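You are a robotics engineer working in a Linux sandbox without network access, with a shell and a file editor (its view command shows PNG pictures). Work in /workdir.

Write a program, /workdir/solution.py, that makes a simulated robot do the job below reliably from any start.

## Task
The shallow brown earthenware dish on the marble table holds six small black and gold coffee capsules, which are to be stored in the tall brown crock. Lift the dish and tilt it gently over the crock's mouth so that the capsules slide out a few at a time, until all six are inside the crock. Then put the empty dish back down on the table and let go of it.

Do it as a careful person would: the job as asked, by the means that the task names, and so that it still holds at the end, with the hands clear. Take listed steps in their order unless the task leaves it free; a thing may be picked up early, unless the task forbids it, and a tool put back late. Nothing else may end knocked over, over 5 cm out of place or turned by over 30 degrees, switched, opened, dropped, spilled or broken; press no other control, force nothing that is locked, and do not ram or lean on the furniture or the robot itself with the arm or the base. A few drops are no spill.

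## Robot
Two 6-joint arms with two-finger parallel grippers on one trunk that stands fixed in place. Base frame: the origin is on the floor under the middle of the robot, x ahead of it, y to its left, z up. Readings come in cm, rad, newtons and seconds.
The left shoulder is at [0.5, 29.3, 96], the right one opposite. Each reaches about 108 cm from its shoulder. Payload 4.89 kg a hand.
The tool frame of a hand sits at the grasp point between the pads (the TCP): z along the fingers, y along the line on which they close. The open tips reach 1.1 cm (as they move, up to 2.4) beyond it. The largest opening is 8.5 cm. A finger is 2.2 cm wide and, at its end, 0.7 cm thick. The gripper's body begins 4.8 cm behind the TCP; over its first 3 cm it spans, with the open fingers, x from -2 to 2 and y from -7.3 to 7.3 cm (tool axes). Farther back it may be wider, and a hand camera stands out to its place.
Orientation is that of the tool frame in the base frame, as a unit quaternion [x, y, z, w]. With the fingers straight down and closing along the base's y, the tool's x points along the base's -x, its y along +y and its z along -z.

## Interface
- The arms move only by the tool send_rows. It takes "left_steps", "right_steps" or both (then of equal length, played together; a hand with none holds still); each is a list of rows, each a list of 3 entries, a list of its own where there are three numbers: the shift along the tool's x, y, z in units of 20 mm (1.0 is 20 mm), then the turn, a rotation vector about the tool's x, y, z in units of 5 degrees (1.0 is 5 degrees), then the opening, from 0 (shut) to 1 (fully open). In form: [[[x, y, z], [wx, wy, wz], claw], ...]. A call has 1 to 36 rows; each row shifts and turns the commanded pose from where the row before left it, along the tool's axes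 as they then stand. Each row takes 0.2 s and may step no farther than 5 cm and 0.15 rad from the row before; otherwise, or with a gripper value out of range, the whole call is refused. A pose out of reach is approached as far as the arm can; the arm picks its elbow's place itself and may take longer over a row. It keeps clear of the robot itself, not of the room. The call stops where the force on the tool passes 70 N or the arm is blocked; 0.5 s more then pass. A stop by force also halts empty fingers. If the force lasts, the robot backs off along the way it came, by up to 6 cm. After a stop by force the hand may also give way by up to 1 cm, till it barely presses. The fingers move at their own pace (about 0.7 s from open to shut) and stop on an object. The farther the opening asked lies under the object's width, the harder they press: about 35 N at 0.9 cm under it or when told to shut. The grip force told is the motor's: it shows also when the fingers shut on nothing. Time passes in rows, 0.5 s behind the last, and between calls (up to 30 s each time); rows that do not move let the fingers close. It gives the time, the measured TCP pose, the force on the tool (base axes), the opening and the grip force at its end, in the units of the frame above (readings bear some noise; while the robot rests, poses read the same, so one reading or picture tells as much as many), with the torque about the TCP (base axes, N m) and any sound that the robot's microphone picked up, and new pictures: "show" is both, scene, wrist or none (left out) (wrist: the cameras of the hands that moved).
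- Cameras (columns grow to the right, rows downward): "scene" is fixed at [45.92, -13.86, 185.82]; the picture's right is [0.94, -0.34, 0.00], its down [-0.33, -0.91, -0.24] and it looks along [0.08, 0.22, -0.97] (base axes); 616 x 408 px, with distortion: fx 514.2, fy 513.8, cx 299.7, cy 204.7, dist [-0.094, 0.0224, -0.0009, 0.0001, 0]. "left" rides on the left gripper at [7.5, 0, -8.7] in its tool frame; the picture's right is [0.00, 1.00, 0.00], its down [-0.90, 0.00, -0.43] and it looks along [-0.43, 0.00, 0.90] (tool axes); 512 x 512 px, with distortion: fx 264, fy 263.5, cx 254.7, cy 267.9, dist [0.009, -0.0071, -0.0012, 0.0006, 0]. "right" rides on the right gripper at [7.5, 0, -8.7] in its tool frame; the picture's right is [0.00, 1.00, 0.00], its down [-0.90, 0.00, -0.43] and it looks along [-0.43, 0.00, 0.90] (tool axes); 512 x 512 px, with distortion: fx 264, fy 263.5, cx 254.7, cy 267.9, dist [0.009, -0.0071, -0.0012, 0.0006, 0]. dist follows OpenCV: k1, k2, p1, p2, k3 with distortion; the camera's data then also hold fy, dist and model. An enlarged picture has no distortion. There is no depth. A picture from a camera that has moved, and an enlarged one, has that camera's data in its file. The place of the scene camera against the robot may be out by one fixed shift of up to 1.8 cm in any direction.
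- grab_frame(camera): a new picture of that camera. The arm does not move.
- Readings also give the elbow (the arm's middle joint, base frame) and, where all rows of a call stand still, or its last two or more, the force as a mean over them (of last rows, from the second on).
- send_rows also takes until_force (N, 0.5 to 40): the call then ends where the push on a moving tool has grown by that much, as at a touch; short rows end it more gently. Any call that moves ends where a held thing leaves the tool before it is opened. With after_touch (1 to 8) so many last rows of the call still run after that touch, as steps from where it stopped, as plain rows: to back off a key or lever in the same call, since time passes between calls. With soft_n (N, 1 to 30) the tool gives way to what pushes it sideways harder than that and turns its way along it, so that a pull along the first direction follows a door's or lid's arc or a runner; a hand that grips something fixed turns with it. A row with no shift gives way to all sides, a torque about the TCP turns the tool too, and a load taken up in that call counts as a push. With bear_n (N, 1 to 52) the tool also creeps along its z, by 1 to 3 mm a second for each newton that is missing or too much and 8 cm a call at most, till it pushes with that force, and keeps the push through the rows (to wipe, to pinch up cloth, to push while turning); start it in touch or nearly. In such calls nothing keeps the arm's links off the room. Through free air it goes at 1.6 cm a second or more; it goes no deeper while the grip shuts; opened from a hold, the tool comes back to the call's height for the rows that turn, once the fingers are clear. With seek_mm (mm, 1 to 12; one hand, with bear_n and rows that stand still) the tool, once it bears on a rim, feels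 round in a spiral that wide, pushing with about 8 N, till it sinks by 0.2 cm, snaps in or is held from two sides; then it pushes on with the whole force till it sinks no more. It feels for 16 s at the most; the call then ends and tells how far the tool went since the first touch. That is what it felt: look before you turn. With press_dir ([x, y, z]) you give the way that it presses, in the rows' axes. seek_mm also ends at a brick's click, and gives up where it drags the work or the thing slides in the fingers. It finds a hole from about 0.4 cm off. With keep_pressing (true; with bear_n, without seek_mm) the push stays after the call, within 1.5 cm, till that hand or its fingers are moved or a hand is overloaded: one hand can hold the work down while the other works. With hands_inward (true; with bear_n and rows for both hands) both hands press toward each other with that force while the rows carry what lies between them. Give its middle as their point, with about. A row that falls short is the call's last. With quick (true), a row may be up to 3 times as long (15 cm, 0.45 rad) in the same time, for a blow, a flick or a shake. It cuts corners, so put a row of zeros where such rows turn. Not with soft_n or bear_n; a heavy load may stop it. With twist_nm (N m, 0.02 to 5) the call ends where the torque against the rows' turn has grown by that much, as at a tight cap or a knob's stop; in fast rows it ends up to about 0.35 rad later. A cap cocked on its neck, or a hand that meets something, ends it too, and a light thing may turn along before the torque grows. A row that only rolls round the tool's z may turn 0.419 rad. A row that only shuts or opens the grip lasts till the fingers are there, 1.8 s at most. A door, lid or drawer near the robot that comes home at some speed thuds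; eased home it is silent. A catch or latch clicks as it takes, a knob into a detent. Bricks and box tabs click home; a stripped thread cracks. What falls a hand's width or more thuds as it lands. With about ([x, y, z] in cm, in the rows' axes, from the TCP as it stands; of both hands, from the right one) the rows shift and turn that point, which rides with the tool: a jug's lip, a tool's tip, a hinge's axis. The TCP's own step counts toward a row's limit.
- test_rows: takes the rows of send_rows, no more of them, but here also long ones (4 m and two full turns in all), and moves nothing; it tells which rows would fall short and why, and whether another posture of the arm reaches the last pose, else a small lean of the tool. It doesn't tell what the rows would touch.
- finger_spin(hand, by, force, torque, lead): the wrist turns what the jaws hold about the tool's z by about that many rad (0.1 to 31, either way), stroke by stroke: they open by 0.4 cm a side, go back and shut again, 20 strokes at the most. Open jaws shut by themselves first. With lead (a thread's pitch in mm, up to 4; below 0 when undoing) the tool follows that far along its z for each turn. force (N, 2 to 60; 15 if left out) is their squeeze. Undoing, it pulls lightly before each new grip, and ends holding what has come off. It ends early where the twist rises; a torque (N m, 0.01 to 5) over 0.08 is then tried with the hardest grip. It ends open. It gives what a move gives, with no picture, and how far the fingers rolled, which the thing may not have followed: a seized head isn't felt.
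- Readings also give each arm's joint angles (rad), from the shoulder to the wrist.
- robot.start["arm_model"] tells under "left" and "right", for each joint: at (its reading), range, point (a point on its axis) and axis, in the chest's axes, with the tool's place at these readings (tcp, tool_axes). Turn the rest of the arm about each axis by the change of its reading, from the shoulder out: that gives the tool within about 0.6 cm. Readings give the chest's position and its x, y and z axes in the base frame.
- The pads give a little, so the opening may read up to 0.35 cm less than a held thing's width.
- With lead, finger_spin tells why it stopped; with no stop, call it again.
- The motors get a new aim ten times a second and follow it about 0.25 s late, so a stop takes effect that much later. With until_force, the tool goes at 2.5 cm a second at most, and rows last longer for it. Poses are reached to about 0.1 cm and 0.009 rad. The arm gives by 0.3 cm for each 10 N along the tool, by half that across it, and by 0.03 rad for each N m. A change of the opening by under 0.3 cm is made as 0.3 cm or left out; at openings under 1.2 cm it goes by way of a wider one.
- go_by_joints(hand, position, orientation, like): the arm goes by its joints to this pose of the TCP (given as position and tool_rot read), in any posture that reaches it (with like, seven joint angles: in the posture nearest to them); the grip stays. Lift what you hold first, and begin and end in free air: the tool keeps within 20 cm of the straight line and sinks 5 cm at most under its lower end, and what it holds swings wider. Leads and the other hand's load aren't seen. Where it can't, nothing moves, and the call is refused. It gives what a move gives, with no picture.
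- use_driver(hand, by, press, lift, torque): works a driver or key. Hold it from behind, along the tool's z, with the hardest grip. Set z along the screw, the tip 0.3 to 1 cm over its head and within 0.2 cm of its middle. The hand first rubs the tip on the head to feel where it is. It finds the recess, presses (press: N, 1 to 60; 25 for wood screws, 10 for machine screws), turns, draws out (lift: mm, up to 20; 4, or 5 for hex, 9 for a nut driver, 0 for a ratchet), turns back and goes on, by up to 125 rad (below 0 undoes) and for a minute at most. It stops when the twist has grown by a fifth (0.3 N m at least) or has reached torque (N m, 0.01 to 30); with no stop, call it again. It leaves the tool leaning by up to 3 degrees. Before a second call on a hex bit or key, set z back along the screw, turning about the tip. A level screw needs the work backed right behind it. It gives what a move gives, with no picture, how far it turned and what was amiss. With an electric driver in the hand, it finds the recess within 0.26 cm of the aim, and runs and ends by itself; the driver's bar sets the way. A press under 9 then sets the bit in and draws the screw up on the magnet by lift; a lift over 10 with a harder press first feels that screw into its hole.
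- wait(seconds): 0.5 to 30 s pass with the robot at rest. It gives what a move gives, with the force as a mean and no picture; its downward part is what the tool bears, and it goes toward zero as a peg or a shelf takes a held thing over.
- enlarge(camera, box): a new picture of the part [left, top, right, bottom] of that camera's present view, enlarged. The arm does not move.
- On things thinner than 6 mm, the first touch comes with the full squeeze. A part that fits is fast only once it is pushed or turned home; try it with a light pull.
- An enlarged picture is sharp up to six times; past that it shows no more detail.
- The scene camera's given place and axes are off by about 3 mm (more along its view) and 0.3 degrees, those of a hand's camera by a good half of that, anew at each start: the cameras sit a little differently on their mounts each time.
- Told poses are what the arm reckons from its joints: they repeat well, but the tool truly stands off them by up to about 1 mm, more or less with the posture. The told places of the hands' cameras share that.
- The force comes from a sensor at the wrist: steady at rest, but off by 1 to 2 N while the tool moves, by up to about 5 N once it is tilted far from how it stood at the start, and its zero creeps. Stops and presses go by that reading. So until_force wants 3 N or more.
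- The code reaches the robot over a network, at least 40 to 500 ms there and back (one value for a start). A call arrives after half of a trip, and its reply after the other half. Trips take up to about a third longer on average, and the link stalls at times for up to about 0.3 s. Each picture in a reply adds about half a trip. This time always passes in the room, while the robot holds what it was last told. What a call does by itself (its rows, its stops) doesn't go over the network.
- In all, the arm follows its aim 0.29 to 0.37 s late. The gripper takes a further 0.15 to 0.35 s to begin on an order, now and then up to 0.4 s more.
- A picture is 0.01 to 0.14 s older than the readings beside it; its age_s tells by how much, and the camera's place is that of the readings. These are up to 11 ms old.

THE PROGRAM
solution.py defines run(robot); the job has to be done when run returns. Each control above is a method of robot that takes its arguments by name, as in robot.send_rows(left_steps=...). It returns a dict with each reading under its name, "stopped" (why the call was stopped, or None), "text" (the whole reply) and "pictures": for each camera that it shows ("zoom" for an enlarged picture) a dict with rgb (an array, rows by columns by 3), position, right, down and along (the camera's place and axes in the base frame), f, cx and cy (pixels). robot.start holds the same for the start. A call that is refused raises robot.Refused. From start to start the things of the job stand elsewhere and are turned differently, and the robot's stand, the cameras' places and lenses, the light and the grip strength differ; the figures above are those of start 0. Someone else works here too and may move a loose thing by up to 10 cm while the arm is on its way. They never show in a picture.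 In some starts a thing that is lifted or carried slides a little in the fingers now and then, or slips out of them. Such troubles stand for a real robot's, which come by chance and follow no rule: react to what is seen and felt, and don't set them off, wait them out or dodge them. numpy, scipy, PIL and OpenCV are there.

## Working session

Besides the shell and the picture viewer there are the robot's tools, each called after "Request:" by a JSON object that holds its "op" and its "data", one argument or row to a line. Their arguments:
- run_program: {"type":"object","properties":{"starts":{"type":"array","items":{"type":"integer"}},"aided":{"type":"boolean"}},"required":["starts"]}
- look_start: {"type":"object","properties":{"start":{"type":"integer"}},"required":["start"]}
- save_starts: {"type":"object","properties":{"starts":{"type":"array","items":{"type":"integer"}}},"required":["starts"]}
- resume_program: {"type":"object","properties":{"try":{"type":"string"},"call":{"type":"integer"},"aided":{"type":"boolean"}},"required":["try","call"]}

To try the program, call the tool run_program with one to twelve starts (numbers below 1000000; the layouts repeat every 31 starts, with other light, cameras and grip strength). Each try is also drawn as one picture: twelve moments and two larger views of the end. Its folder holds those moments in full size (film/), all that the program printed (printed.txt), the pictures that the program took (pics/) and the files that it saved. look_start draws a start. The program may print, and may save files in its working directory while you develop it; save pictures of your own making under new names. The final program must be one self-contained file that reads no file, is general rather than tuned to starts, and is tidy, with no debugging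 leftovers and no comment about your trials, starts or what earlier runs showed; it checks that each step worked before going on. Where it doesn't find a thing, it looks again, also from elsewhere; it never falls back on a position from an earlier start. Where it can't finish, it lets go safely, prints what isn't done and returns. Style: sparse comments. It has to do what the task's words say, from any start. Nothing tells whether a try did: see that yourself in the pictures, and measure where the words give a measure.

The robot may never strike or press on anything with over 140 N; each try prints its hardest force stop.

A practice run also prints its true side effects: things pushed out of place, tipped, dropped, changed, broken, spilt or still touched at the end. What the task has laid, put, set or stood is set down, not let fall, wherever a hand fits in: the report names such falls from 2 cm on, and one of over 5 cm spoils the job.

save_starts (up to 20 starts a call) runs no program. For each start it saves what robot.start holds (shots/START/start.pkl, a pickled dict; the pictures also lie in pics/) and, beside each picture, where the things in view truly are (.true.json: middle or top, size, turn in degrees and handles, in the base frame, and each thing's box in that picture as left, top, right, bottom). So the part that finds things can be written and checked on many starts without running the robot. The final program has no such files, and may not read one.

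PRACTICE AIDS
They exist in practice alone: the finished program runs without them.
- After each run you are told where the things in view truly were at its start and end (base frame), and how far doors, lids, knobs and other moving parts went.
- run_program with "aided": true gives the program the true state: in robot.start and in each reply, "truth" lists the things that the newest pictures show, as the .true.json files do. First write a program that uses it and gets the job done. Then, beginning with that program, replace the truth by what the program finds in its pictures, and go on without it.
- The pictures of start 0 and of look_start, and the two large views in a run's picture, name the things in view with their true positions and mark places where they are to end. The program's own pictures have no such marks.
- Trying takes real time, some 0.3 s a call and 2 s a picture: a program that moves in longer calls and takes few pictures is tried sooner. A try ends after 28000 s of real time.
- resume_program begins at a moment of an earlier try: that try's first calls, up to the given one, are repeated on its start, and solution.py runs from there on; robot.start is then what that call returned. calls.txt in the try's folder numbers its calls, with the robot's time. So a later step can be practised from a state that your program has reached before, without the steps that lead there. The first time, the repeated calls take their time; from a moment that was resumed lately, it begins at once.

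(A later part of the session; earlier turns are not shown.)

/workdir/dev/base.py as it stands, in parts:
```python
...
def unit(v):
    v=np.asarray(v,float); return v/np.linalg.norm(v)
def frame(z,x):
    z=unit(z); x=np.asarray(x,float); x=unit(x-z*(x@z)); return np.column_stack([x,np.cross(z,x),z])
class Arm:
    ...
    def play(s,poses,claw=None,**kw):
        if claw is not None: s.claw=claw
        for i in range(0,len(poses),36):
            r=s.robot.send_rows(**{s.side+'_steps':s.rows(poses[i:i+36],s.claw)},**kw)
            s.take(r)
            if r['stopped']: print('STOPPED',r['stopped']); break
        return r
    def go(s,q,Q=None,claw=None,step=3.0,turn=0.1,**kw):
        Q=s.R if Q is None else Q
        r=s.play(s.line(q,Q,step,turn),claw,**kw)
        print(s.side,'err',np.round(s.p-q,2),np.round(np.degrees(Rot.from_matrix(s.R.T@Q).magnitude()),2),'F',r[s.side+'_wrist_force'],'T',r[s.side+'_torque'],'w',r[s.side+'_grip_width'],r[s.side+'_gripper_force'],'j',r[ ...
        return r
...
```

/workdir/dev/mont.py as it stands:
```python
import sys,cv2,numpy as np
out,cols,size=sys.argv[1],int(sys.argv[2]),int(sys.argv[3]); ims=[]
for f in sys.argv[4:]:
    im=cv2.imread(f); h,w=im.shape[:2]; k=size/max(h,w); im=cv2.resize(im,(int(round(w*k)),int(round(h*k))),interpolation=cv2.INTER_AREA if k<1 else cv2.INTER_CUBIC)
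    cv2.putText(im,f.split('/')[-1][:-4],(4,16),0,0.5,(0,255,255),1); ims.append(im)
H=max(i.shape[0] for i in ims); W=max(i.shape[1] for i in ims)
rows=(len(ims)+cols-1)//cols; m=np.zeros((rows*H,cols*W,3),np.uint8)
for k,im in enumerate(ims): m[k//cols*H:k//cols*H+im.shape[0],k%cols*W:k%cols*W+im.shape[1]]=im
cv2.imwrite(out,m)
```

View /workdir/dev/a.png

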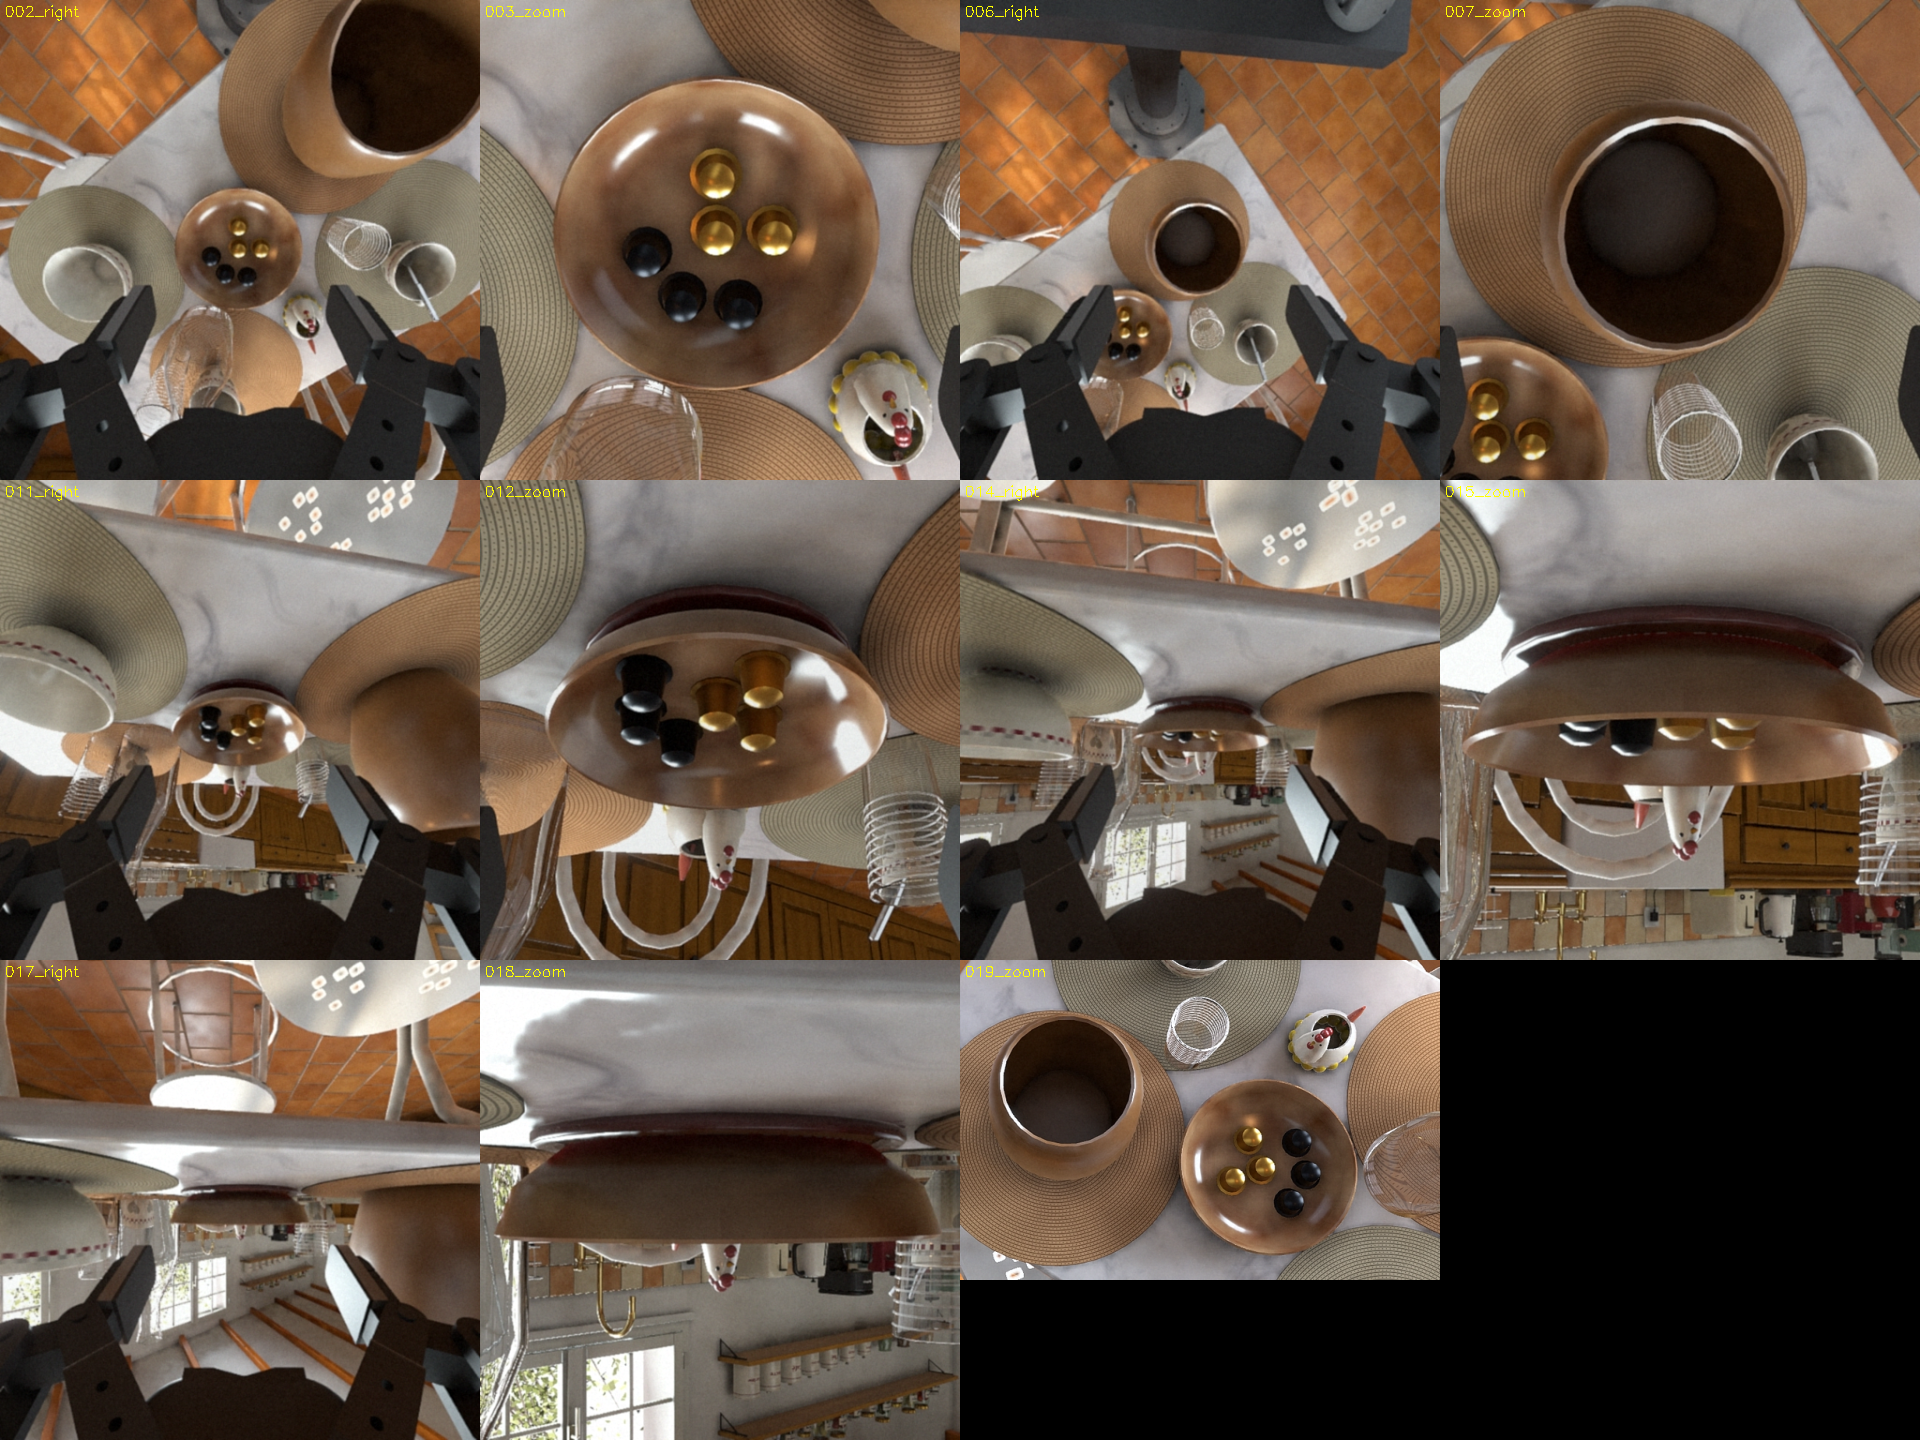

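View /workdir/runs/003_start0/film.png

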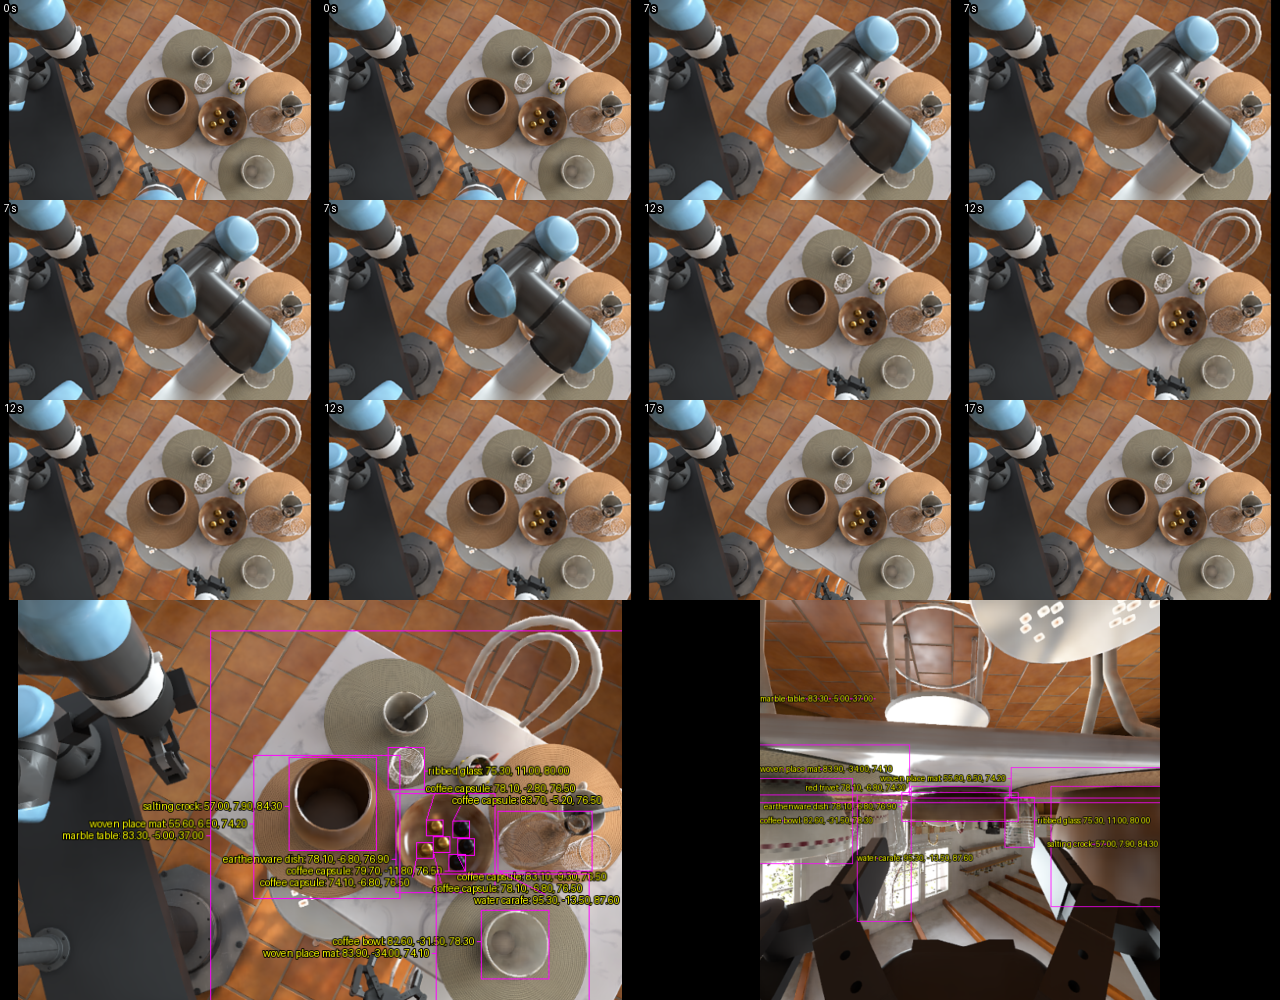

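```bash
cd /workdir; cat > dev/meas.py <<'E'
import pickle,numpy as np,cv2
P=pickle.load(open('runs/003_start0/pics.pkl','rb'))
def proj(c,X):
    d=np.asarray(X,float)-c['position']; z=d@c['along']
    return np.stack([c['cx']+c['f']*(d@c['right'])/z,c['cy']+c.get('fy',c['f'])*(d@c['down'])/z],-1)
def circ(c,im,C,r,col,k=1):
    t=np.linspace(0,2*np.pi,90); X=np.stack([C[0]+r*np.cos(t),C[1]+r*np.sin(t),C[2]+0*t],-1)
    for u in proj(c,X): cv2.circle(im,tuple(np.round((u+.5)*k-.5).astype(int)),1,col,-1)
c=P[9]; k=3
im=cv2.resize(c['rgb'],None,fx=k,fy=k,interpolation=cv2.INTER_CUBIC)
im=np.clip(255*(im/255.)**0.7,0,255).astype(np.uint8)
D=np.array([78.1,-6.8,0]); side=np.array([-0.7076,0.7066,0]); tow=np.array([-.7066,-.7076,0])
for r in np.arange(6,11.6,1):
    for z in np.arange(74,80,1):
        for s in (-1,1):
            d=39.6; ca=r/d; X=D+[0,0,z]+s*side*r*np.sqrt(1-ca*ca)+tow*r*ca
            cv2.circle(im,tuple(np.round((proj(c,X)+.5)*k-.5).astype(int)),2,(0,255,0),-1)
im=im[::-1,::-1][600:1150]
c=P[3]; i2=cv2.resize(c['rgb'],None,fx=1.5,fy=1.5); circ(c,i2,[57,7.9,94.4],7,(0,255,0),1.5);circ(c,i2,[57,7.9,94.4],6.5,(0,255,255),1.5)
c=P[1]; i3=cv2.resize(c['rgb'],None,fx=1.5,fy=1.5); circ(c,i3,[78.1,-6.8,79.1],10.8,(0,255,0),1.5)
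cv2.imwrite('dev/a.png',np.vstack([im,np.hstack([i2,i3])])[:,:,::-1])
E
python3 dev/meas.py
```

```text
(no output)
```

View /workdir/dev/a.png

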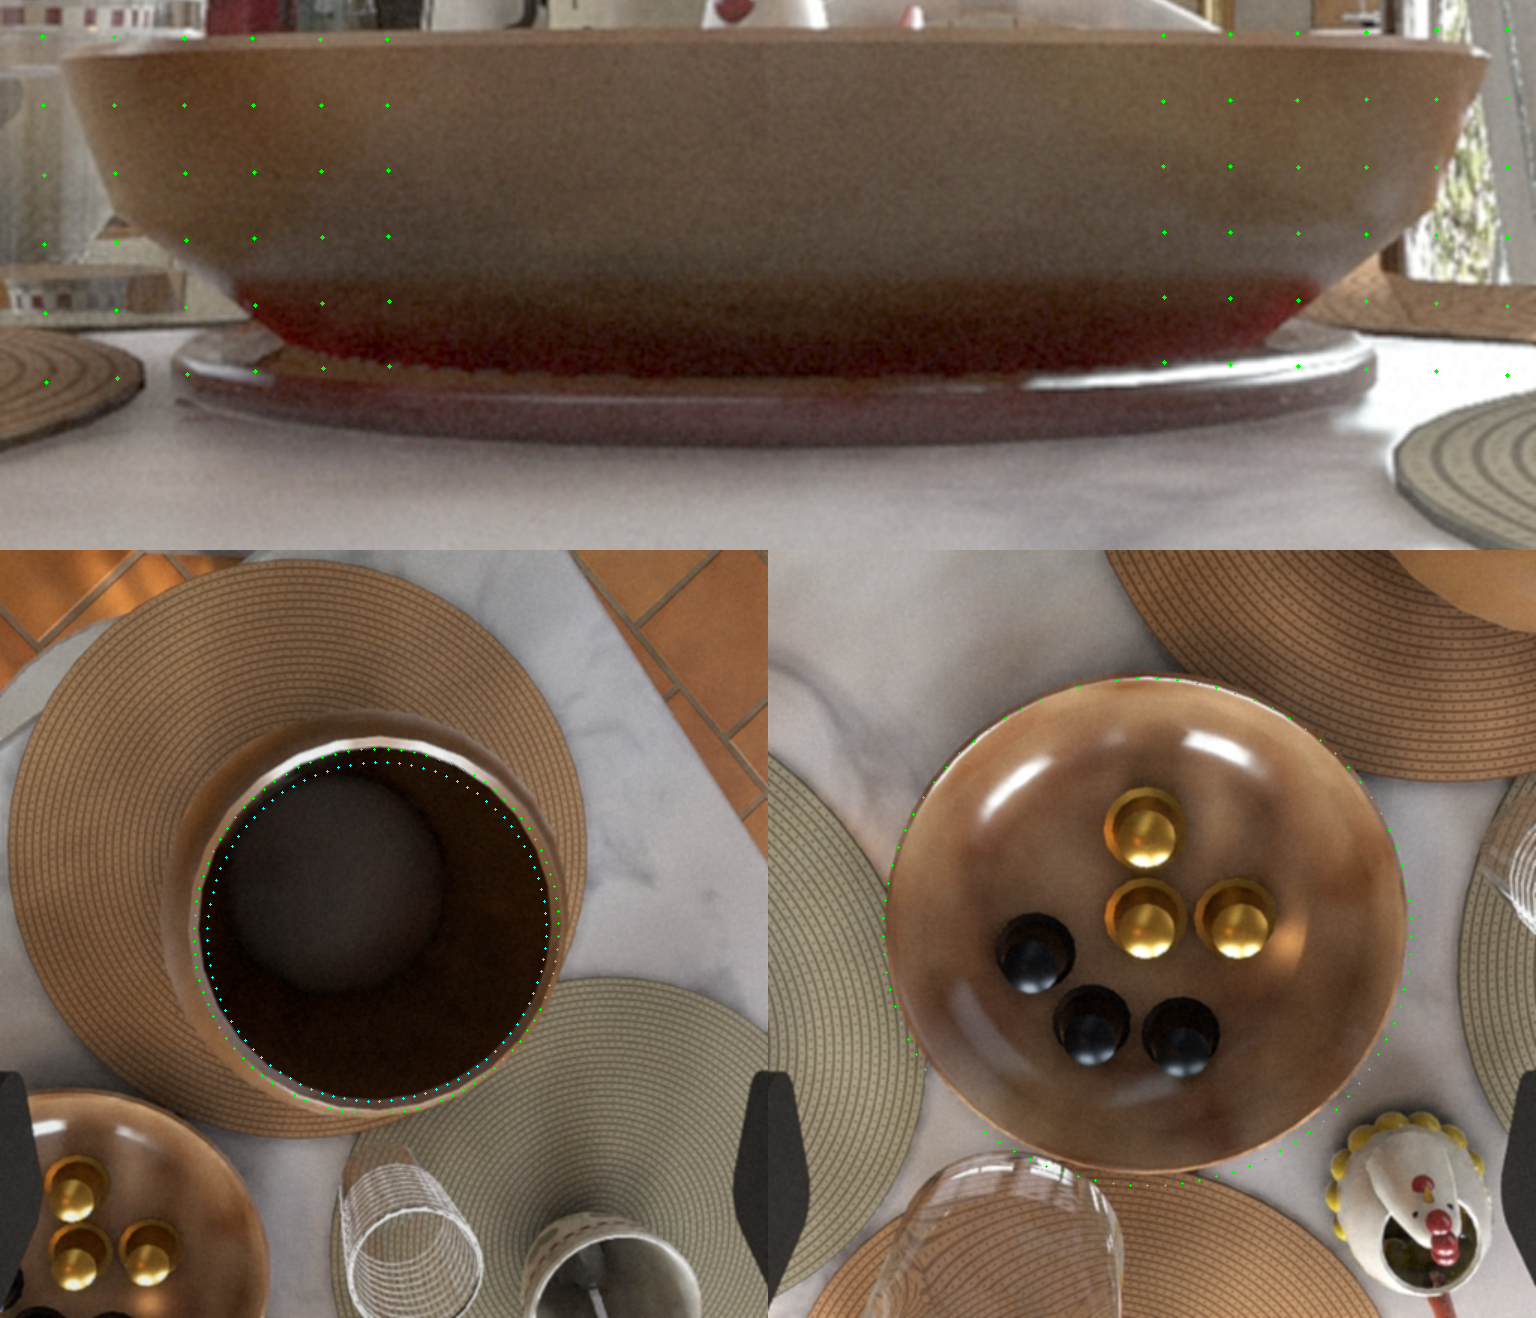

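```bash
cd /workdir; cat >> dev/base.py <<'E'
UP=np.array([0,0,1.])
def az(a): a=np.radians(a); return np.array([np.cos(a),np.sin(a),0])
def grasp_pose(D,a,lean,side,r=10.5,dz=0.0):
    u=az(a); l=np.radians(lean); z=-np.sin(l)*u-np.cos(l)*UP
    return D+r*u+dz*UP, frame(z,side*np.cross(UP,u))
def tr(r):
    for t in r.get('truth',[]):
        if t['name'] in('earthenware dish','salting crock'): print('   ',t['name'],t['centre'],t['size'],t['yaw'],t['tilt'],t['foot_top_z'])
E
cat dev/base.py > solution.py; cat >> solution.py <<'E'
def run(robot):
    D=np.array([78.1,-6.8,79.1]); C=np.array([57.0,7.9,94.4])
    a=Arm(robot,'right'); b=Arm(robot,'left')
    p,R=grasp_pose(D,-135,20,-1,10.5,0.4)
    print(R)
    a.go(p-R[:,2]*25,R,claw=0.4); a.go(p-R[:,2]*6,R,show='wrist')
    r=robot.wait(seconds=0.5); print(r['right_wrist_force'],r['right_torque'])
    a.go(p,R,step=0.5,until_force=6,show='wrist')
    r=a.play([(a.p,a.R)]*8,claw=0.0,show='both'); print(r['text']); tr(r)
    r=a.go(a.p+[0,0,1],step=0.3); tr(r)
    r=a.go(a.p+[0,0,2],step=0.3,show='both'); tr(r)
    r=robot.wait(seconds=1); print(r['right_wrist_force'],r['right_torque'],r['right_grip_width']); tr(r)
    r=a.go(a.p+[0,0,5],step=0.6,show='both'); tr(r)
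    r=robot.wait(seconds=5); print(r['right_wrist_force'],r['right_torque'],r['right_grip_width']); tr(r)
    r=robot.enlarge(camera='scene',box=[330,170,500,320]); tr(r)
    r=a.go(a.p+[0,0,-8],step=0.4,until_force=6,show='both'); tr(r); print(r['stopped'])
    r=a.play([(a.p,a.R)]*8,claw=0.4,show='both'); tr(r)
    a.go(p-R[:,2]*10,R)
E
```

```text
(no output)
```

Request:
{"op": "run_program", "data": {
  "starts": [0],
  "aided": true
}}

```text
start 0: the program ran to its end; ended at 37 s after 14 calls; force stops 0; side effects: none; picture: runs/004_start0/film.png
truly, at the start (base frame, cm): earthenware dish middle [78.1, -6.8, 76.9], turned 180.0 degrees; salting crock middle [57.0, 7.9, 84.3], turned 180.0 degrees; coffee capsule middle [83.1, -9.3, 76.5], turned 101.0 degrees; coffee capsule middle [79.7, -11.8, 76.5], turned 129.0 degrees; coffee capsule middle [83.7, -5.2, 76.5], turned 177.0 degrees; coffee capsule middle [74.1, -6.8, 76.5], turned 180.0 degrees; coffee capsule middle [78.1, -2.8, 76.5], turned 180.0 degrees; coffee capsule middle [78.1, -6.8, 76.5], turned 180.0 degrees
truly, at the end (base frame, cm): earthenware dish middle [78.2, -6.9, 76.9], turned 180.0 degrees; salting crock middle [57.0, 7.9, 84.3], turned 180.0 degrees; coffee capsule middle [83.1, -9.4, 76.5], turned 101.0 degrees; coffee capsule middle [79.7, -11.9, 76.5], turned 129.0 degrees; coffee capsule middle [83.8, -5.3, 76.5], turned 177.0 degrees; coffee capsule middle [74.2, -6.9, 76.5], turned 180.0 degrees; coffee capsule middle [78.2, -2.9, 76.5], turned 180.0 degrees; coffee capsule middle [78.2, -6.9, 76.5], turned 180.0 degrees; red trivet middle [78.1, -6.8, 74.3], turned 180.0 degrees; coffee bowl middle [82.6, -31.5, 78.3], turned 180.0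 degrees; woven place mat middle [83.9, -34.0, 74.1], turned 172.0 degrees; water carafe middle [95.3, -13.5, 87.6], turned 180.0 degrees; marble table middle [83.3, -5.0, 37.0], turned 126.0 degrees; ribbed glass middle [75.3, 11.0, 80.0], turned 180.0 degrees; woven place mat middle [55.6, 6.5, 74.2], turned -131.0 degrees; china hen egg cup middle [92.4, 6.0, 78.4], turned -165.0 degrees
0.07, 0.12]
right_grip_width: 0.48
right_gripper_force: 33.2
right_joint angles: [0.143, 0.67, 0.0, 1.766, 2.717, 1.37, 0.962]
right_elbow: [32.01, -37.5, 129.3]
right joints allow a turn about the tool's z of: [2.094, -4.014]
chest position: [0.01, -0.01, 95.99]
chest axes: [[1.0, 0.0, 0.0], [0.0, 1.0, 0.0], [0.0, 0.0, 1.0]]
    earthenware dish [78.1, -6.8, 76.9] [21.6, 21.6, 4.4] 180.0 0 [74.7, 79.1]
    salting crock [57.0, 7.9, 84.3] [18.0, 17.1, 20.0] 180.0 0 [74.2, 94.4]
right err [-0.11 -0.06  0.04] 0.25 F [0.3, -0.4, -5.8] T [-0.26, 0.36, 0.06] w 0.51 32.9 j [0.143, 0.649, 0.0, 1.766, 2.695, 1.368, 0.963]
    earthenware dish [78.0, -6.9, 77.7] [21.6, 21.6, 4.4] 180.0 1 [75.3, 80.2]
    salting crock [57.0, 7.9, 84.3] [18.0, 17.1, 20.0] 180.0 0 [74.2, 94.4]
right err [ 0.03 -0.05  0.03] 0.38 F [0.1, -0.2, -5.6] T [-0.31, 0.34, 0.03] w 0.51 33.7 j [0.141, 0.613, 0.0, 1.763, 2.658, 1.365, 0.963]
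    earthenware dish [78.1, -6.9, 79.8] [21.6, 21.6, 4.4] 180.0 1 [77.4, 82.2]
    salting crock [57.0, 7.9, 84.3] [18.0, 17.1, 20.0] 180.0 0 [74.2, 94.4]
[0.2, -0.4, -5.8] [-0.27, 0.35, 0.05] 0.51
    earthenware dish [78.1, -6.9, 79.8] [21.6, 21.6, 4.4] 180.0 1 [77.3, 82.2]
    salting crock [57.0, 7.9, 84.3] [18.0, 17.1, 20.0] 180.0 0 [74.2, 94.4]
right err [ 0.05  0.03 -0.11] 0.14 F [0.6, -0.3, -5.7] T [-0.29, 0.4, 0.05] w 0.51 33.5 j [0.141, 0.534, 0.0, 1.733, 2.55, 1.365, 0.963]
    earthenware dish [78.1, -6.9, 84.7] [21.6, 21.6, 4.4] 180.0 1 [82.2, 87.1]
    salting crock [57.0, 7.9, 84.3] [18.0, 17.1, 20.0] 180.0 0 [74.2, 94.4]
[0.4, -0.3, -5.7] [-0.29, 0.37, 0.06] 0.51
    earthenware dish [78.1, -6.9, 84.7] [21.6, 21.6, 4.4] 180.0 1 [82.2, 87.1]
    salting crock [57.0, 7.9, 84.3] [18.0, 17.1, 20.0] 180.0 0 [74.2, 94.4]
    earthenware dish [78.1, -6.9, 84.7] [21.6, 21.6, 4.4] 180.0 1 [82.2, 87.1]
    salting crock [57.0, 7.9, 84.3] [18.0, 17.1, 20.0] 180.0 0 [74.2, 94.4]
right err [-0.01 -0.04  0.04] 0.5 F [0.1, -0.2, -1.7] T [-0.22, 0.12, 0.08] w 0.48 32.6 j [0.14, 0.668, 0.0, 1.777, 2.737, 1.363, 0.962]
    earthenware dish [78.1, -6.9, 76.9] [21.6, 21.6, 4.4] 180.0 0 [74.7, 79.1]
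    salting crock [57.0, 7.9, 84.3] [18.0, 17.1, 20.0] 180.0 0 [74.2, 94.4]
None
    earthenware dish [78.2, -6.9, 76.9] [21.6, 21.6, 4.4] 180.0 0 [74.7, 79.1]
    salting crock [57.0, 7.9, 84.3] [18.0, 17.1, 20.0] 180.0 0 [74.2, 94.4]
right err [-0.08  0.01  0.01] 0.51 F [0.3, 0.0, -0.9] T [0.02, 0.03, 0.04] w 3.39 0.0 j [0.106, 0.45, 0.0, 1.827, 2.56, 1.349, 0.922]
```

```bash
cd /workdir; head -14 runs/004_start0/printed.txt; grep -n "right_" runs/004_start0/printed.txt; cat runs/004_start0/calls.txt; python3 dev/mont.py dev/a.png 3 512 $(ls runs/004_start0/pics/*.png | grep -v 000_ | grep -v scene | head -6)
```

```text
[[-7.07106781e-01  6.64463024e-01  2.41844763e-01]
 [ 7.07106781e-01  6.64463024e-01  2.41844763e-01]
 [ 3.13616557e-18  3.42020143e-01 -9.39692621e-01]]
right err [0.   0.03 0.07] 0.12 F [0.4, -0.3, -0.1] T [0.03, 0.03, 0.07] w 3.39 0.1 j [0.047, 0.178, 0.0, 1.775, 2.211, 1.339, 0.862]
right err [0.03 0.01 0.01] 0.12 F [0.3, -0.1, -0.1] T [0.01, 0.04, 0.04] w 3.39 0.0 j [0.122, 0.538, 0.0, 1.805, 2.62, 1.36, 0.934]
[0.3, 0.0, -0.3] [-0.01, 0.02, 0.03]
right err [ 0.02  0.01 -0.01] 0.31 F [0.4, -0.1, -0.1] T [-0.01, 0.05, 0.06] w 3.39 0.0 j [0.143, 0.67, 0.0, 1.768, 2.719, 1.367, 0.962]
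time: 12.9
left_position: [36.06, 14.37, 127.09]
left_tool_rot: [0.001, 1.0, 0.0, 0.0]
left_wrist_force: [0.5, -0.1, 0.5]
left_mean force: [0.28, 0.02, 0.28]
left_torque: [0.01, 0.07, 0.0]
left_grip_width: 8.51
18:right_position: [70.7, -14.2, 79.48]
19:right_tool_rot: [0.379, 0.909, 0.158, 0.067]
20:right_wrist_force: [0.2, 0.2, -0.3]
21:right_mean force: [0.23, 0.12, -0.38]
22:right_torque: [-0.06, 0.07, 0.12]
23:right_grip_width: 0.48
24:right_gripper_force: 33.2
25:right_joint angles: [0.143, 0.67, 0.0, 1.766, 2.717, 1.37, 0.962]
26:right_elbow: [32.01, -37.5, 129.3]
1 2.9 s send_rows
2 5.1 s send_rows
3 6.4 s wait
4 9.9 s send_rows
5 12.9 s send_rows
6 14.8 s send_rows
7 17.0 s send_rows
8 18.9 s wait
9 21.4 s send_rows
10 27.3 s wait
11 27.5 s enlarge
12 32.4 s send_rows
13 35.3 s send_rows
14 37.1 s send_rows
```

View /workdir/dev/a.png

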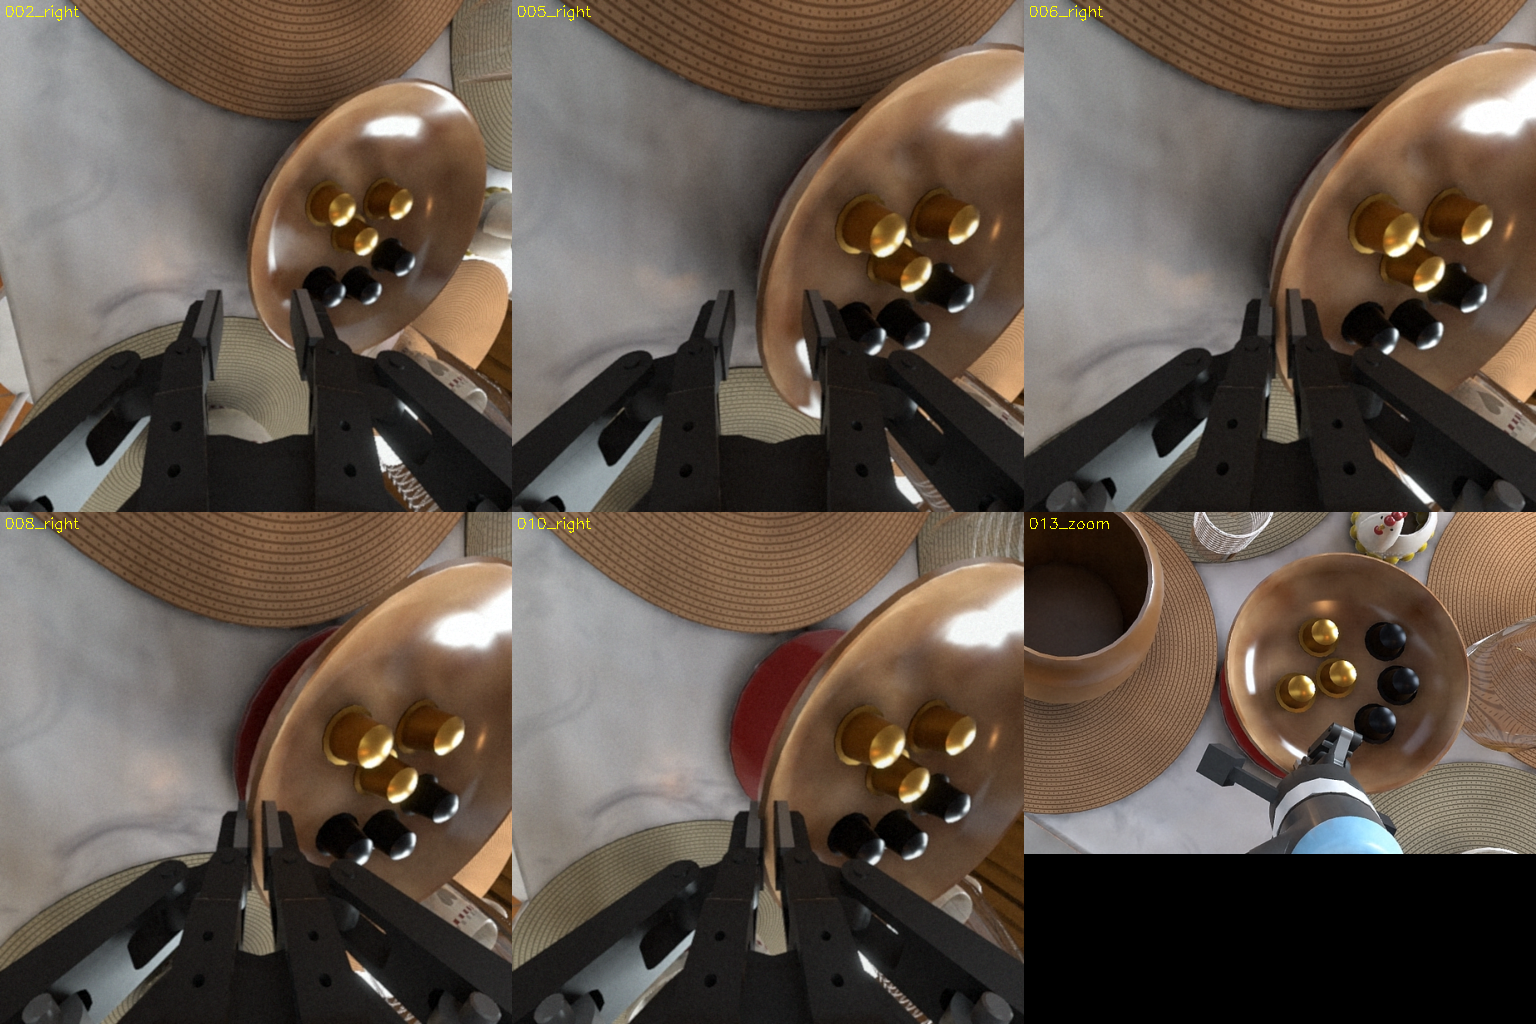

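```bash
cd /workdir; cat > dev/kin.py <<'E'
class Kin:
    def __init__(s,start,side):
        m=start['arm_model'][side]; k=[i for i,a in enumerate(m['axis']) if np.linalg.norm(a)>0.5]; s.k=k
        A=np.array(start['chest axes'],float).T; o=np.array(start['chest position'],float)
        s.at=np.array(m['at'])[k]; s.lim=np.array(m['range'])[k]
        s.pt=np.array(m['point'])[k]@A.T+o; s.ax=np.array([unit(a) for a in np.array(m['axis'])[k]])@A.T
        s.p=A@m['tcp']+o; s.R=A@np.array(m['tool_axes']).T
    def fk(s,q):
        R=np.broadcast_to(np.eye(3),(len(q),3,3)); t=np.zeros((len(q),3)); pts=[]; axs=[]
        for j in range(6):
            pts.append(R@s.pt[j]+t); axs.append(R@s.ax[j])
            R=R@Rot.from_rotvec(np.outer(q[:,j]-s.at[j],s.ax[j])).as_matrix(); t=pts[-1]-R@s.pt[j]
        return R@s.p+t,R@s.R,np.stack(pts,1),np.stack(axs,1)
    def ik(s,q,p,R,n=4):
        for _ in range(n):
            fp,fR,pts,axs=s.fk(q)
            e=np.hstack([(p-fp)/30,Rot.from_matrix(R@fR.transpose(0,2,1)).as_rotvec()])
            J=np.concatenate([np.cross(axs,fp[:,None]-pts)/30,axs],2)
            d=np.linalg.solve(J@J.transpose(0,2,1)+1e-4*np.eye(6),J@e[...,None])[...,0]
            q=q+d/np.maximum(1,np.abs(d).max(1,keepdims=True)/0.5)
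        fp,fR,pts,axs=s.fk(q)
        return q,np.linalg.norm(p-fp,axis=1),pts,np.linalg.svd(J,compute_uv=False)[:,-1]
E
cat dev/base.py dev/kin.py > dev/t1.py; cat >> dev/t1.py <<'E'
import json,itertools,sys,time
def rz(a): return Rot.from_rotvec(np.outer(np.radians(a),UP)).as_matrix()
def study(sn,gaz):
    st=pickle.load(open(f'shots/{sn}/start.pkl','rb')); T=json.load(open(f'shots/{sn}/pics/000_scene.true.json'))['things']
    D=np.array([t for t in T if 'dish' in t['name']][0]['centre'])+[0,0,2.2]; C=np.array([t for t in T if 'crock' in t['name']][0]['centre'])+[0,0,10]
    res=[]
    for hand in('left','right'):
      K=Kin(st,hand)
      for side in(-1,1):
        c=np.array(list(itertools.product(gaz,[135,180,225],range(-120,121,15))),float); g,beta,yaw=c.T; N=len(c)
        gp,gR=grasp_pose(np.zeros(3),0,20,side,10.5,0.4)
        def tool(Dp,DR): return Dp+DR@gp,DR@gR
        path=[]
        p0=np.array(st[hand+'_position']); R0=Rot.from_quat(st[hand+'_tool_rot']).as_matrix()
        p1,R1=tool(D+[0,0,25],rz(g)); w=Rot.from_matrix(R1@R0.T).as_rotvec()
        for f in np.linspace(.125,1,8): path.append((p0+(p1-p0)*f,Rot.from_rotvec(w*f).as_matrix()@R0))
        n0=len(path)
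        for h in(12,0,12,25): path.append(tool(D+[0,0,h],rz(g)))
        pour=g+yaw+beta; u=rz(pour)[:,:,0]; v=rz(pour)[:,:,1]; lip=rz(beta)[:,:,0]*10.7
        for f in(.25,.5,.75,1): path.append(tool((D+[0,0,25])*(1-f)+f*(C+[0,0,7]-12.2*u),rz(g+yaw*f)))
        for a in range(15,121,15):
            DR=Rot.from_rotvec(v*np.radians(a)).as_matrix()@rz(g+yaw)
            path.append(tool(C+[0,0,max(0,6-a/14)]-1.5*u-(DR@lip[...,None])[...,0],DR))
        q=np.tile(K.at,(N,1)); sm=np.full(N,9.); er=np.zeros(N); lm=np.full(N,9.); xm=np.full(N,99.)
        for i,(p,R) in enumerate(path):
            q,e,pts,sv=K.ik(q,p,R)
            if i>=n0-1:
                sm=np.minimum(sm,sv); er=np.maximum(er,e); lm=np.minimum(lm,np.minimum(q-K.lim[:,0],K.lim[:,1]-q).min(1)); xm=np.minimum(xm,pts[:,3:,0].min(1))
        for i in range(N):
            if er[i]<.3 and lm[i]>.1: res.append((round(sm[i],2),hand,side,*c[i].astype(int).tolist(),int((pour[i]+180)%360-180),round(lm[i],2),int(xm[i])))
    res.sort(reverse=True); print(sn,D,C,len(res))
    for b in (135,180,225):
        for r in [r for r in res if r[4]==b][:3]: print('   ',*r)
for sn,g in((0,[-135]),(16,[-135]),(25,[-135]),(3,[-135]),(13,[45]),(13,[100]),(13,[-136]),(29,[-90])): study(sn,g)
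E
time python3 dev/t1.py
```

```text
0 [78.1 -6.8 79.1] [57.   7.9 94.3] 18
    0.24 right 1 -135 135 -45 -45 0.3 24
    0.24 right -1 -135 135 -45 -45 0.54 24
    0.23 right 1 -135 135 -30 -30 0.47 22
    0.18 right 1 -135 180 -105 -60 0.43 35
    0.13 left -1 -135 180 30 75 0.3 42
    0.13 left -1 -135 180 15 60 0.3 34
    0.32 right -1 -135 225 75 165 0.22 26
    0.23 right -1 -135 225 60 150 0.12 27
    0.17 right -1 -135 225 90 -180 0.19 28
16 [65.8 -6.8 79.1] [44.7  7.9 94.3] 34
    0.36 right 1 -135 135 -15 -15 0.56 11
    0.36 right -1 -135 135 -15 -15 0.75 11
    0.35 right 1 -135 135 -30 -30 0.45 11
    0.31 left -1 -135 180 15 60 0.88 23
    0.31 left -1 -135 180 0 45 0.88 17
    0.31 left -1 -135 180 -15 30 0.85 13
    0.31 left -1 -135 225 -45 45 0.52 12
    0.31 left -1 -135 225 -60 30 0.59 10
    0.31 left -1 -135 225 -75 15 0.48 9
25 [ 80.  -31.2  79.1] [ 58.9 -16.5  94.3] 18
    0.45 right 1 -135 135 -45 -45 0.46 23
    0.45 right -1 -135 135 -45 -45 0.72 23
    0.35 right 1 -135 135 -60 -60 0.46 27
    0.37 right 1 -135 180 -105 -60 0.46 35
    0.31 right 1 -135 180 -120 -75 0.46 40
    0.24 right -1 -135 180 60 105 0.24 46
    0.27 right 1 -135 225 0 90 0.29 32
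    0.27 right -1 -135 225 0 90 0.29 32
    0.21 right 1 -135 225 -15 75 0.37 26
3 [70.   4.3 79.1] [49.  19.  94.3] 44
    0.37 left -1 -135 135 60 60 0.86 40
    0.36 left -1 -135 135 75 75 1.03 47
    0.32 left 1 -135 135 -90 -90 0.11 20
    0.37 left -1 -135 180 15 60 1.05 26
    0.37 left -1 -135 180 0 45 0.96 20
    0.36 left 1 -135 180 -15 30 0.11 15
    0.37 left 1 -135 225 -45 45 0.11 14
    0.37 left 1 -135 225 -60 30 0.11 12
    0.37 left -1 -135 225 -45 45 0.59 14
13 [76.8  6.8 79.1] [97.9 -7.9 94.3] 0
13 [76.8  6.8 79.1] [97.9 -7.9 94.3] 0
13 [76.8  6.8 79.1] [97.9 -7.9 94.3] 0
29 [96.9  2.5 79.1] [71.6 -2.  94.3] 0
real	0m2.470s
user	0m2.428s
sys	0m0.098s
```

```bash
cd /workdir; cat dev/base.py dev/kin.py > dev/t1.py; cat >> dev/t1.py <<'E'
import json,itertools,sys,time
def rz(a): return Rot.from_rotvec(np.outer(np.radians(a),UP)).as_matrix()
def study(sn,gaz,top=2):
    st=pickle.load(open(f'shots/{sn}/start.pkl','rb')); T=json.load(open(f'shots/{sn}/pics/000_scene.true.json'))['things']
    D=np.array([t for t in T if 'dish' in t['name']][0]['centre'])+[0,0,2.2]; C=np.array([t for t in T if 'crock' in t['name']][0]['centre'])+[0,0,10]
    res=[]
    for hand in('left','right'):
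      K=Kin(st,hand)
      for side,gam in itertools.product((-1,1),(-25,0,25)):
        c=np.array(list(itertools.product(gaz,[90,120,150,180,210,240,270],range(-120,121,15))),float); g,beta,yaw=c.T; N=len(c)
        gp,gR=grasp_pose(np.zeros(3),0,20,side,10.5,0.4); gR=gR@Rot.from_rotvec([0,np.radians(gam),0]).as_matrix()
        def tool(Dp,DR): return Dp+DR@gp,DR@gR
        path=[]
        p0=np.array(st[hand+'_position']); R0=Rot.from_quat(st[hand+'_tool_rot']).as_matrix()
        p1,R1=tool(D+[0,0,20],rz(g)); w=Rot.from_matrix(R1@R0.T).as_rotvec()
        for f in np.linspace(.125,1,8): path.append((p0+(p1-p0)*f,Rot.from_rotvec(w*f).as_matrix()@R0))
        n0=len(path)
        for h in(10,0,10,22): path.append(tool(D+[0,0,h],rz(g)))
        pour=g+yaw+beta; u=rz(pour)[:,:,0]; v=rz(pour)[:,:,1]; lip=rz(beta)[:,:,0]*10.7
        for f in(.25,.5,.75,1): path.append(tool((D+[0,0,22])*(1-f)+f*(C+[0,0,7]-12.2*u),rz(g+yaw*f)))
        for a in range(14,113,14):
            DR=Rot.from_rotvec(v*np.radians(a)).as_matrix()@rz(g+yaw)
            path.append(tool(C+[0,0,max(0,6-a/14)]-1.5*u-(DR@lip[...,None])[...,0],DR))
        q=np.tile(K.at,(N,1)); sm=np.full(N,9.); er=np.zeros(N); lm=np.full(N,9.); xm=np.full(N,99.); zm=np.full(N,999.)
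        for i,(p,R) in enumerate(path):
            q,e,pts,sv=K.ik(q,p,R)
            if i>=n0-1:
                sm=np.minimum(sm,sv); er=np.maximum(er,e); lm=np.minimum(lm,np.minimum(q-K.lim[:,0],K.lim[:,1]-q).min(1)); xm=np.minimum(xm,pts[:,3:,0].min(1))
            if i>=n0+4: zm=np.minimum(zm,pts[:,3:,2].min(1))
        for i in range(N):
            if er[i]<.3 and lm[i]>.15 and xm[i]>18: res.append((round(sm[i],2),hand,'side',side,'gam',gam,'g,beta,yaw',*c[i].astype(int).tolist(),'pour',int((pour[i]+180)%360-180),'lim',round(lm[i],2),'x',int(xm[i]),'z',int(zm[i])))
    res.sort(reverse=True); print(sn,D,C,len(res))
    for b in (90,120,150,180,210,240,270):
        for r in [r for r in res if r[8]==b][:1]: print('   ',*r)
        for r in [r for r in res if r[8]==b and r[5]==0][:1]: print('          ',*r)
for sn,g in((0,[-150,-135,-120]),(16,[-150,-135,-120]),(13,[45,75,100]),(13,[-136]),(29,[-90,-105,-120])): study(sn,g)
E
time python3 dev/t1.py
```

```text
0 [78.1 -6.8 79.1] [57.   7.9 94.3] 384
    0.37 left side 1 gam 25 g,beta,yaw -135 90 -120 pour -165 lim 0.21 x 26 z 95
           0.33 right side -1 gam 0 g,beta,yaw -120 90 0 pour -30 lim 0.93 x 29 z 99
    0.34 right side 1 gam 25 g,beta,yaw -120 120 -45 pour -45 lim 0.7 x 23 z 111
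           0.33 right side 1 gam 0 g,beta,yaw -120 120 -30 pour -30 lim 0.26 x 23 z 106
    0.32 right side 1 gam -25 g,beta,yaw -120 150 -120 pour -90 lim 0.19 x 33 z 96
           0.27 right side 1 gam 0 g,beta,yaw -120 150 -75 pour -45 lim 0.55 x 24 z 111
    0.32 right side -1 gam -25 g,beta,yaw -120 180 90 pour 150 lim 0.33 x 27 z 103
           0.3 left side -1 gam 0 g,beta,yaw -150 180 30 pour 60 lim 0.81 x 34 z 113
    0.42 right side -1 gam -25 g,beta,yaw -120 210 60 pour 150 lim 0.33 x 28 z 96
           0.3 left side 1 gam 0 g,beta,yaw -150 210 -15 pour 45 lim 0.34 x 23 z 111
    0.42 left side 1 gam 25 g,beta,yaw -150 240 -75 pour 15 lim 0.49 x 29 z 101
           0.37 right side -1 gam 0 g,beta,yaw -120 240 45 pour 165 lim 0.3 x 28 z 94
    0.43 left side 1 gam 25 g,beta,yaw -150 270 -90 pour 30 lim 0.49 x 36 z 92
           0.3 left side 1 gam 0 g,beta,yaw -150 270 -75 pour 45 lim 0.34 x 26 z 99
16 [65.8 -6.8 79.1] [44.7  7.9 94.3] 327
    0.45 right side -1 gam 25 g,beta,yaw -120 90 30 pour 0 lim 0.76 x 34 z 92
           0.43 right side -1 gam 0 g,beta,yaw -120 90 15 pour -15 lim 0.71 x 20 z 99
    0.41 right side -1 gam 25 g,beta,yaw -120 120 0 pour 0 lim 0.67 x 23 z 101
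           0.33 left side -1 gam 0 g,beta,yaw -150 120 90 pour 60 lim 0.9 x 40 z 106
    0.4 left side 1 gam 25 g,beta,yaw -150 150 -105 pour -105 lim 0.39 x 34 z 113
           0.38 left side 1 gam 0 g,beta,yaw -150 150 -90 pour -90 lim 0.24 x 22 z 111
    0.35 left side -1 gam 0 g,beta,yaw -150 180 30 pour 60 lim 1.05 x 23 z 113
           0.35 left side -1 gam 0 g,beta,yaw -150 180 30 pour 60 lim 1.05 x 23 z 113
    0.28 right side -1 gam 25 g,beta,yaw -120 210 45 pour 135 lim 0.41 x 22 z 113
           0.25 right side -1 gam 0 g,beta,yaw -120 210 30 pour 120 lim 0.27 x 22 z 111
    0.41 left side 1 gam 25 g,beta,yaw -150 240 -105 pour -15 lim 0.39 x 27 z 101
           0.28 right side 1 gam 0 g,beta,yaw -120 240 -15 pour 105 lim 0.41 x 21 z 106
    0.43 left side 1 gam 25 g,beta,yaw -150 270 -120 pour 0 lim 0.39 x 29 z 93
           0.38 left side 1 gam 0 g,beta,yaw -150 270 -120 pour 0 lim 0.24 x 22 z 99
13 [76.8  6.8 79.1] [97.9 -7.9 94.3] 4
    0.14 right side 1 gam -25 g,beta,yaw 100 90 60 pour -110 lim 0.29 x 56 z 80
    0.17 right side 1 gam -25 g,beta,yaw 100 120 45 pour -95 lim 0.35 x 56 z 89
    0.06 left side 1 gam 25 g,beta,yaw 100 240 75 pour 55 lim 0.49 x 65 z 97
13 [76.8  6.8 79.1] [97.9 -7.9 94.3] 10
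    0.14 right side 1 gam 0 g,beta,yaw -136 90 -45 pour -91 lim 0.32 x 54 z 88
           0.14 right side 1 gam 0 g,beta,yaw -136 90 -45 pour -91 lim 0.32 x 54 z 88
    0.23 right side 1 gam -25 g,beta,yaw -136 120 -75 pour -91 lim 0.42 x 60 z 89
    0.04 right side 1 gam -25 g,beta,yaw -136 150 -75 pour -61 lim 0.52 x 59 z 104
    0.2 right side -1 gam -25 g,beta,yaw -136 240 30 pour 134 lim 0.44 x 48 z 88
    0.16 right side -1 gam -25 g,beta,yaw -136 270 15 pour 149 lim 0.34 x 48 z 79
           0.09 right side -1 gam 0 g,beta,yaw -136 270 0 pour 134 lim 0.17 x 54 z 86
29 [96.9  2.5 79.1] [71.6 -2.  94.3] 72
    0.29 right side 1 gam 25 g,beta,yaw -105 90 -30 pour -45 lim 0.16 x 35 z 105
           0.17 right side -1 gam 0 g,beta,yaw -120 90 -15 pour -45 lim 0.4 x 41 z 99
    0.29 right side 1 gam 25 g,beta,yaw -105 120 -75 pour -60 lim 0.48 x 40 z 111
           0.17 right side 1 gam 0 g,beta,yaw -120 120 -45 pour -45 lim 0.21 x 37 z 106
    0.17 right side 1 gam 0 g,beta,yaw -120 150 -90 pour -60 lim 0.4 x 42 z 111
           0.17 right side 1 gam 0 g,beta,yaw -120 150 -90 pour -60 lim 0.4 x 42 z 111
    0.3 right side -1 gam -25 g,beta,yaw -105 180 60 pour 135 lim 0.31 x 44 z 103
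    0.33 right side -1 gam -25 g,beta,yaw -120 210 60 pour 150 lim 0.39 x 42 z 96
    0.17 right side -1 gam 0 g,beta,yaw -120 240 45 pour 165 lim 0.36 x 42 z 94
           0.17 right side -1 gam 0 g,beta,yaw -120 240 45 pour 165 lim 0.36 x 42 z 94
real	0m14.779s
user	0m14.661s
sys	0m0.079s
```

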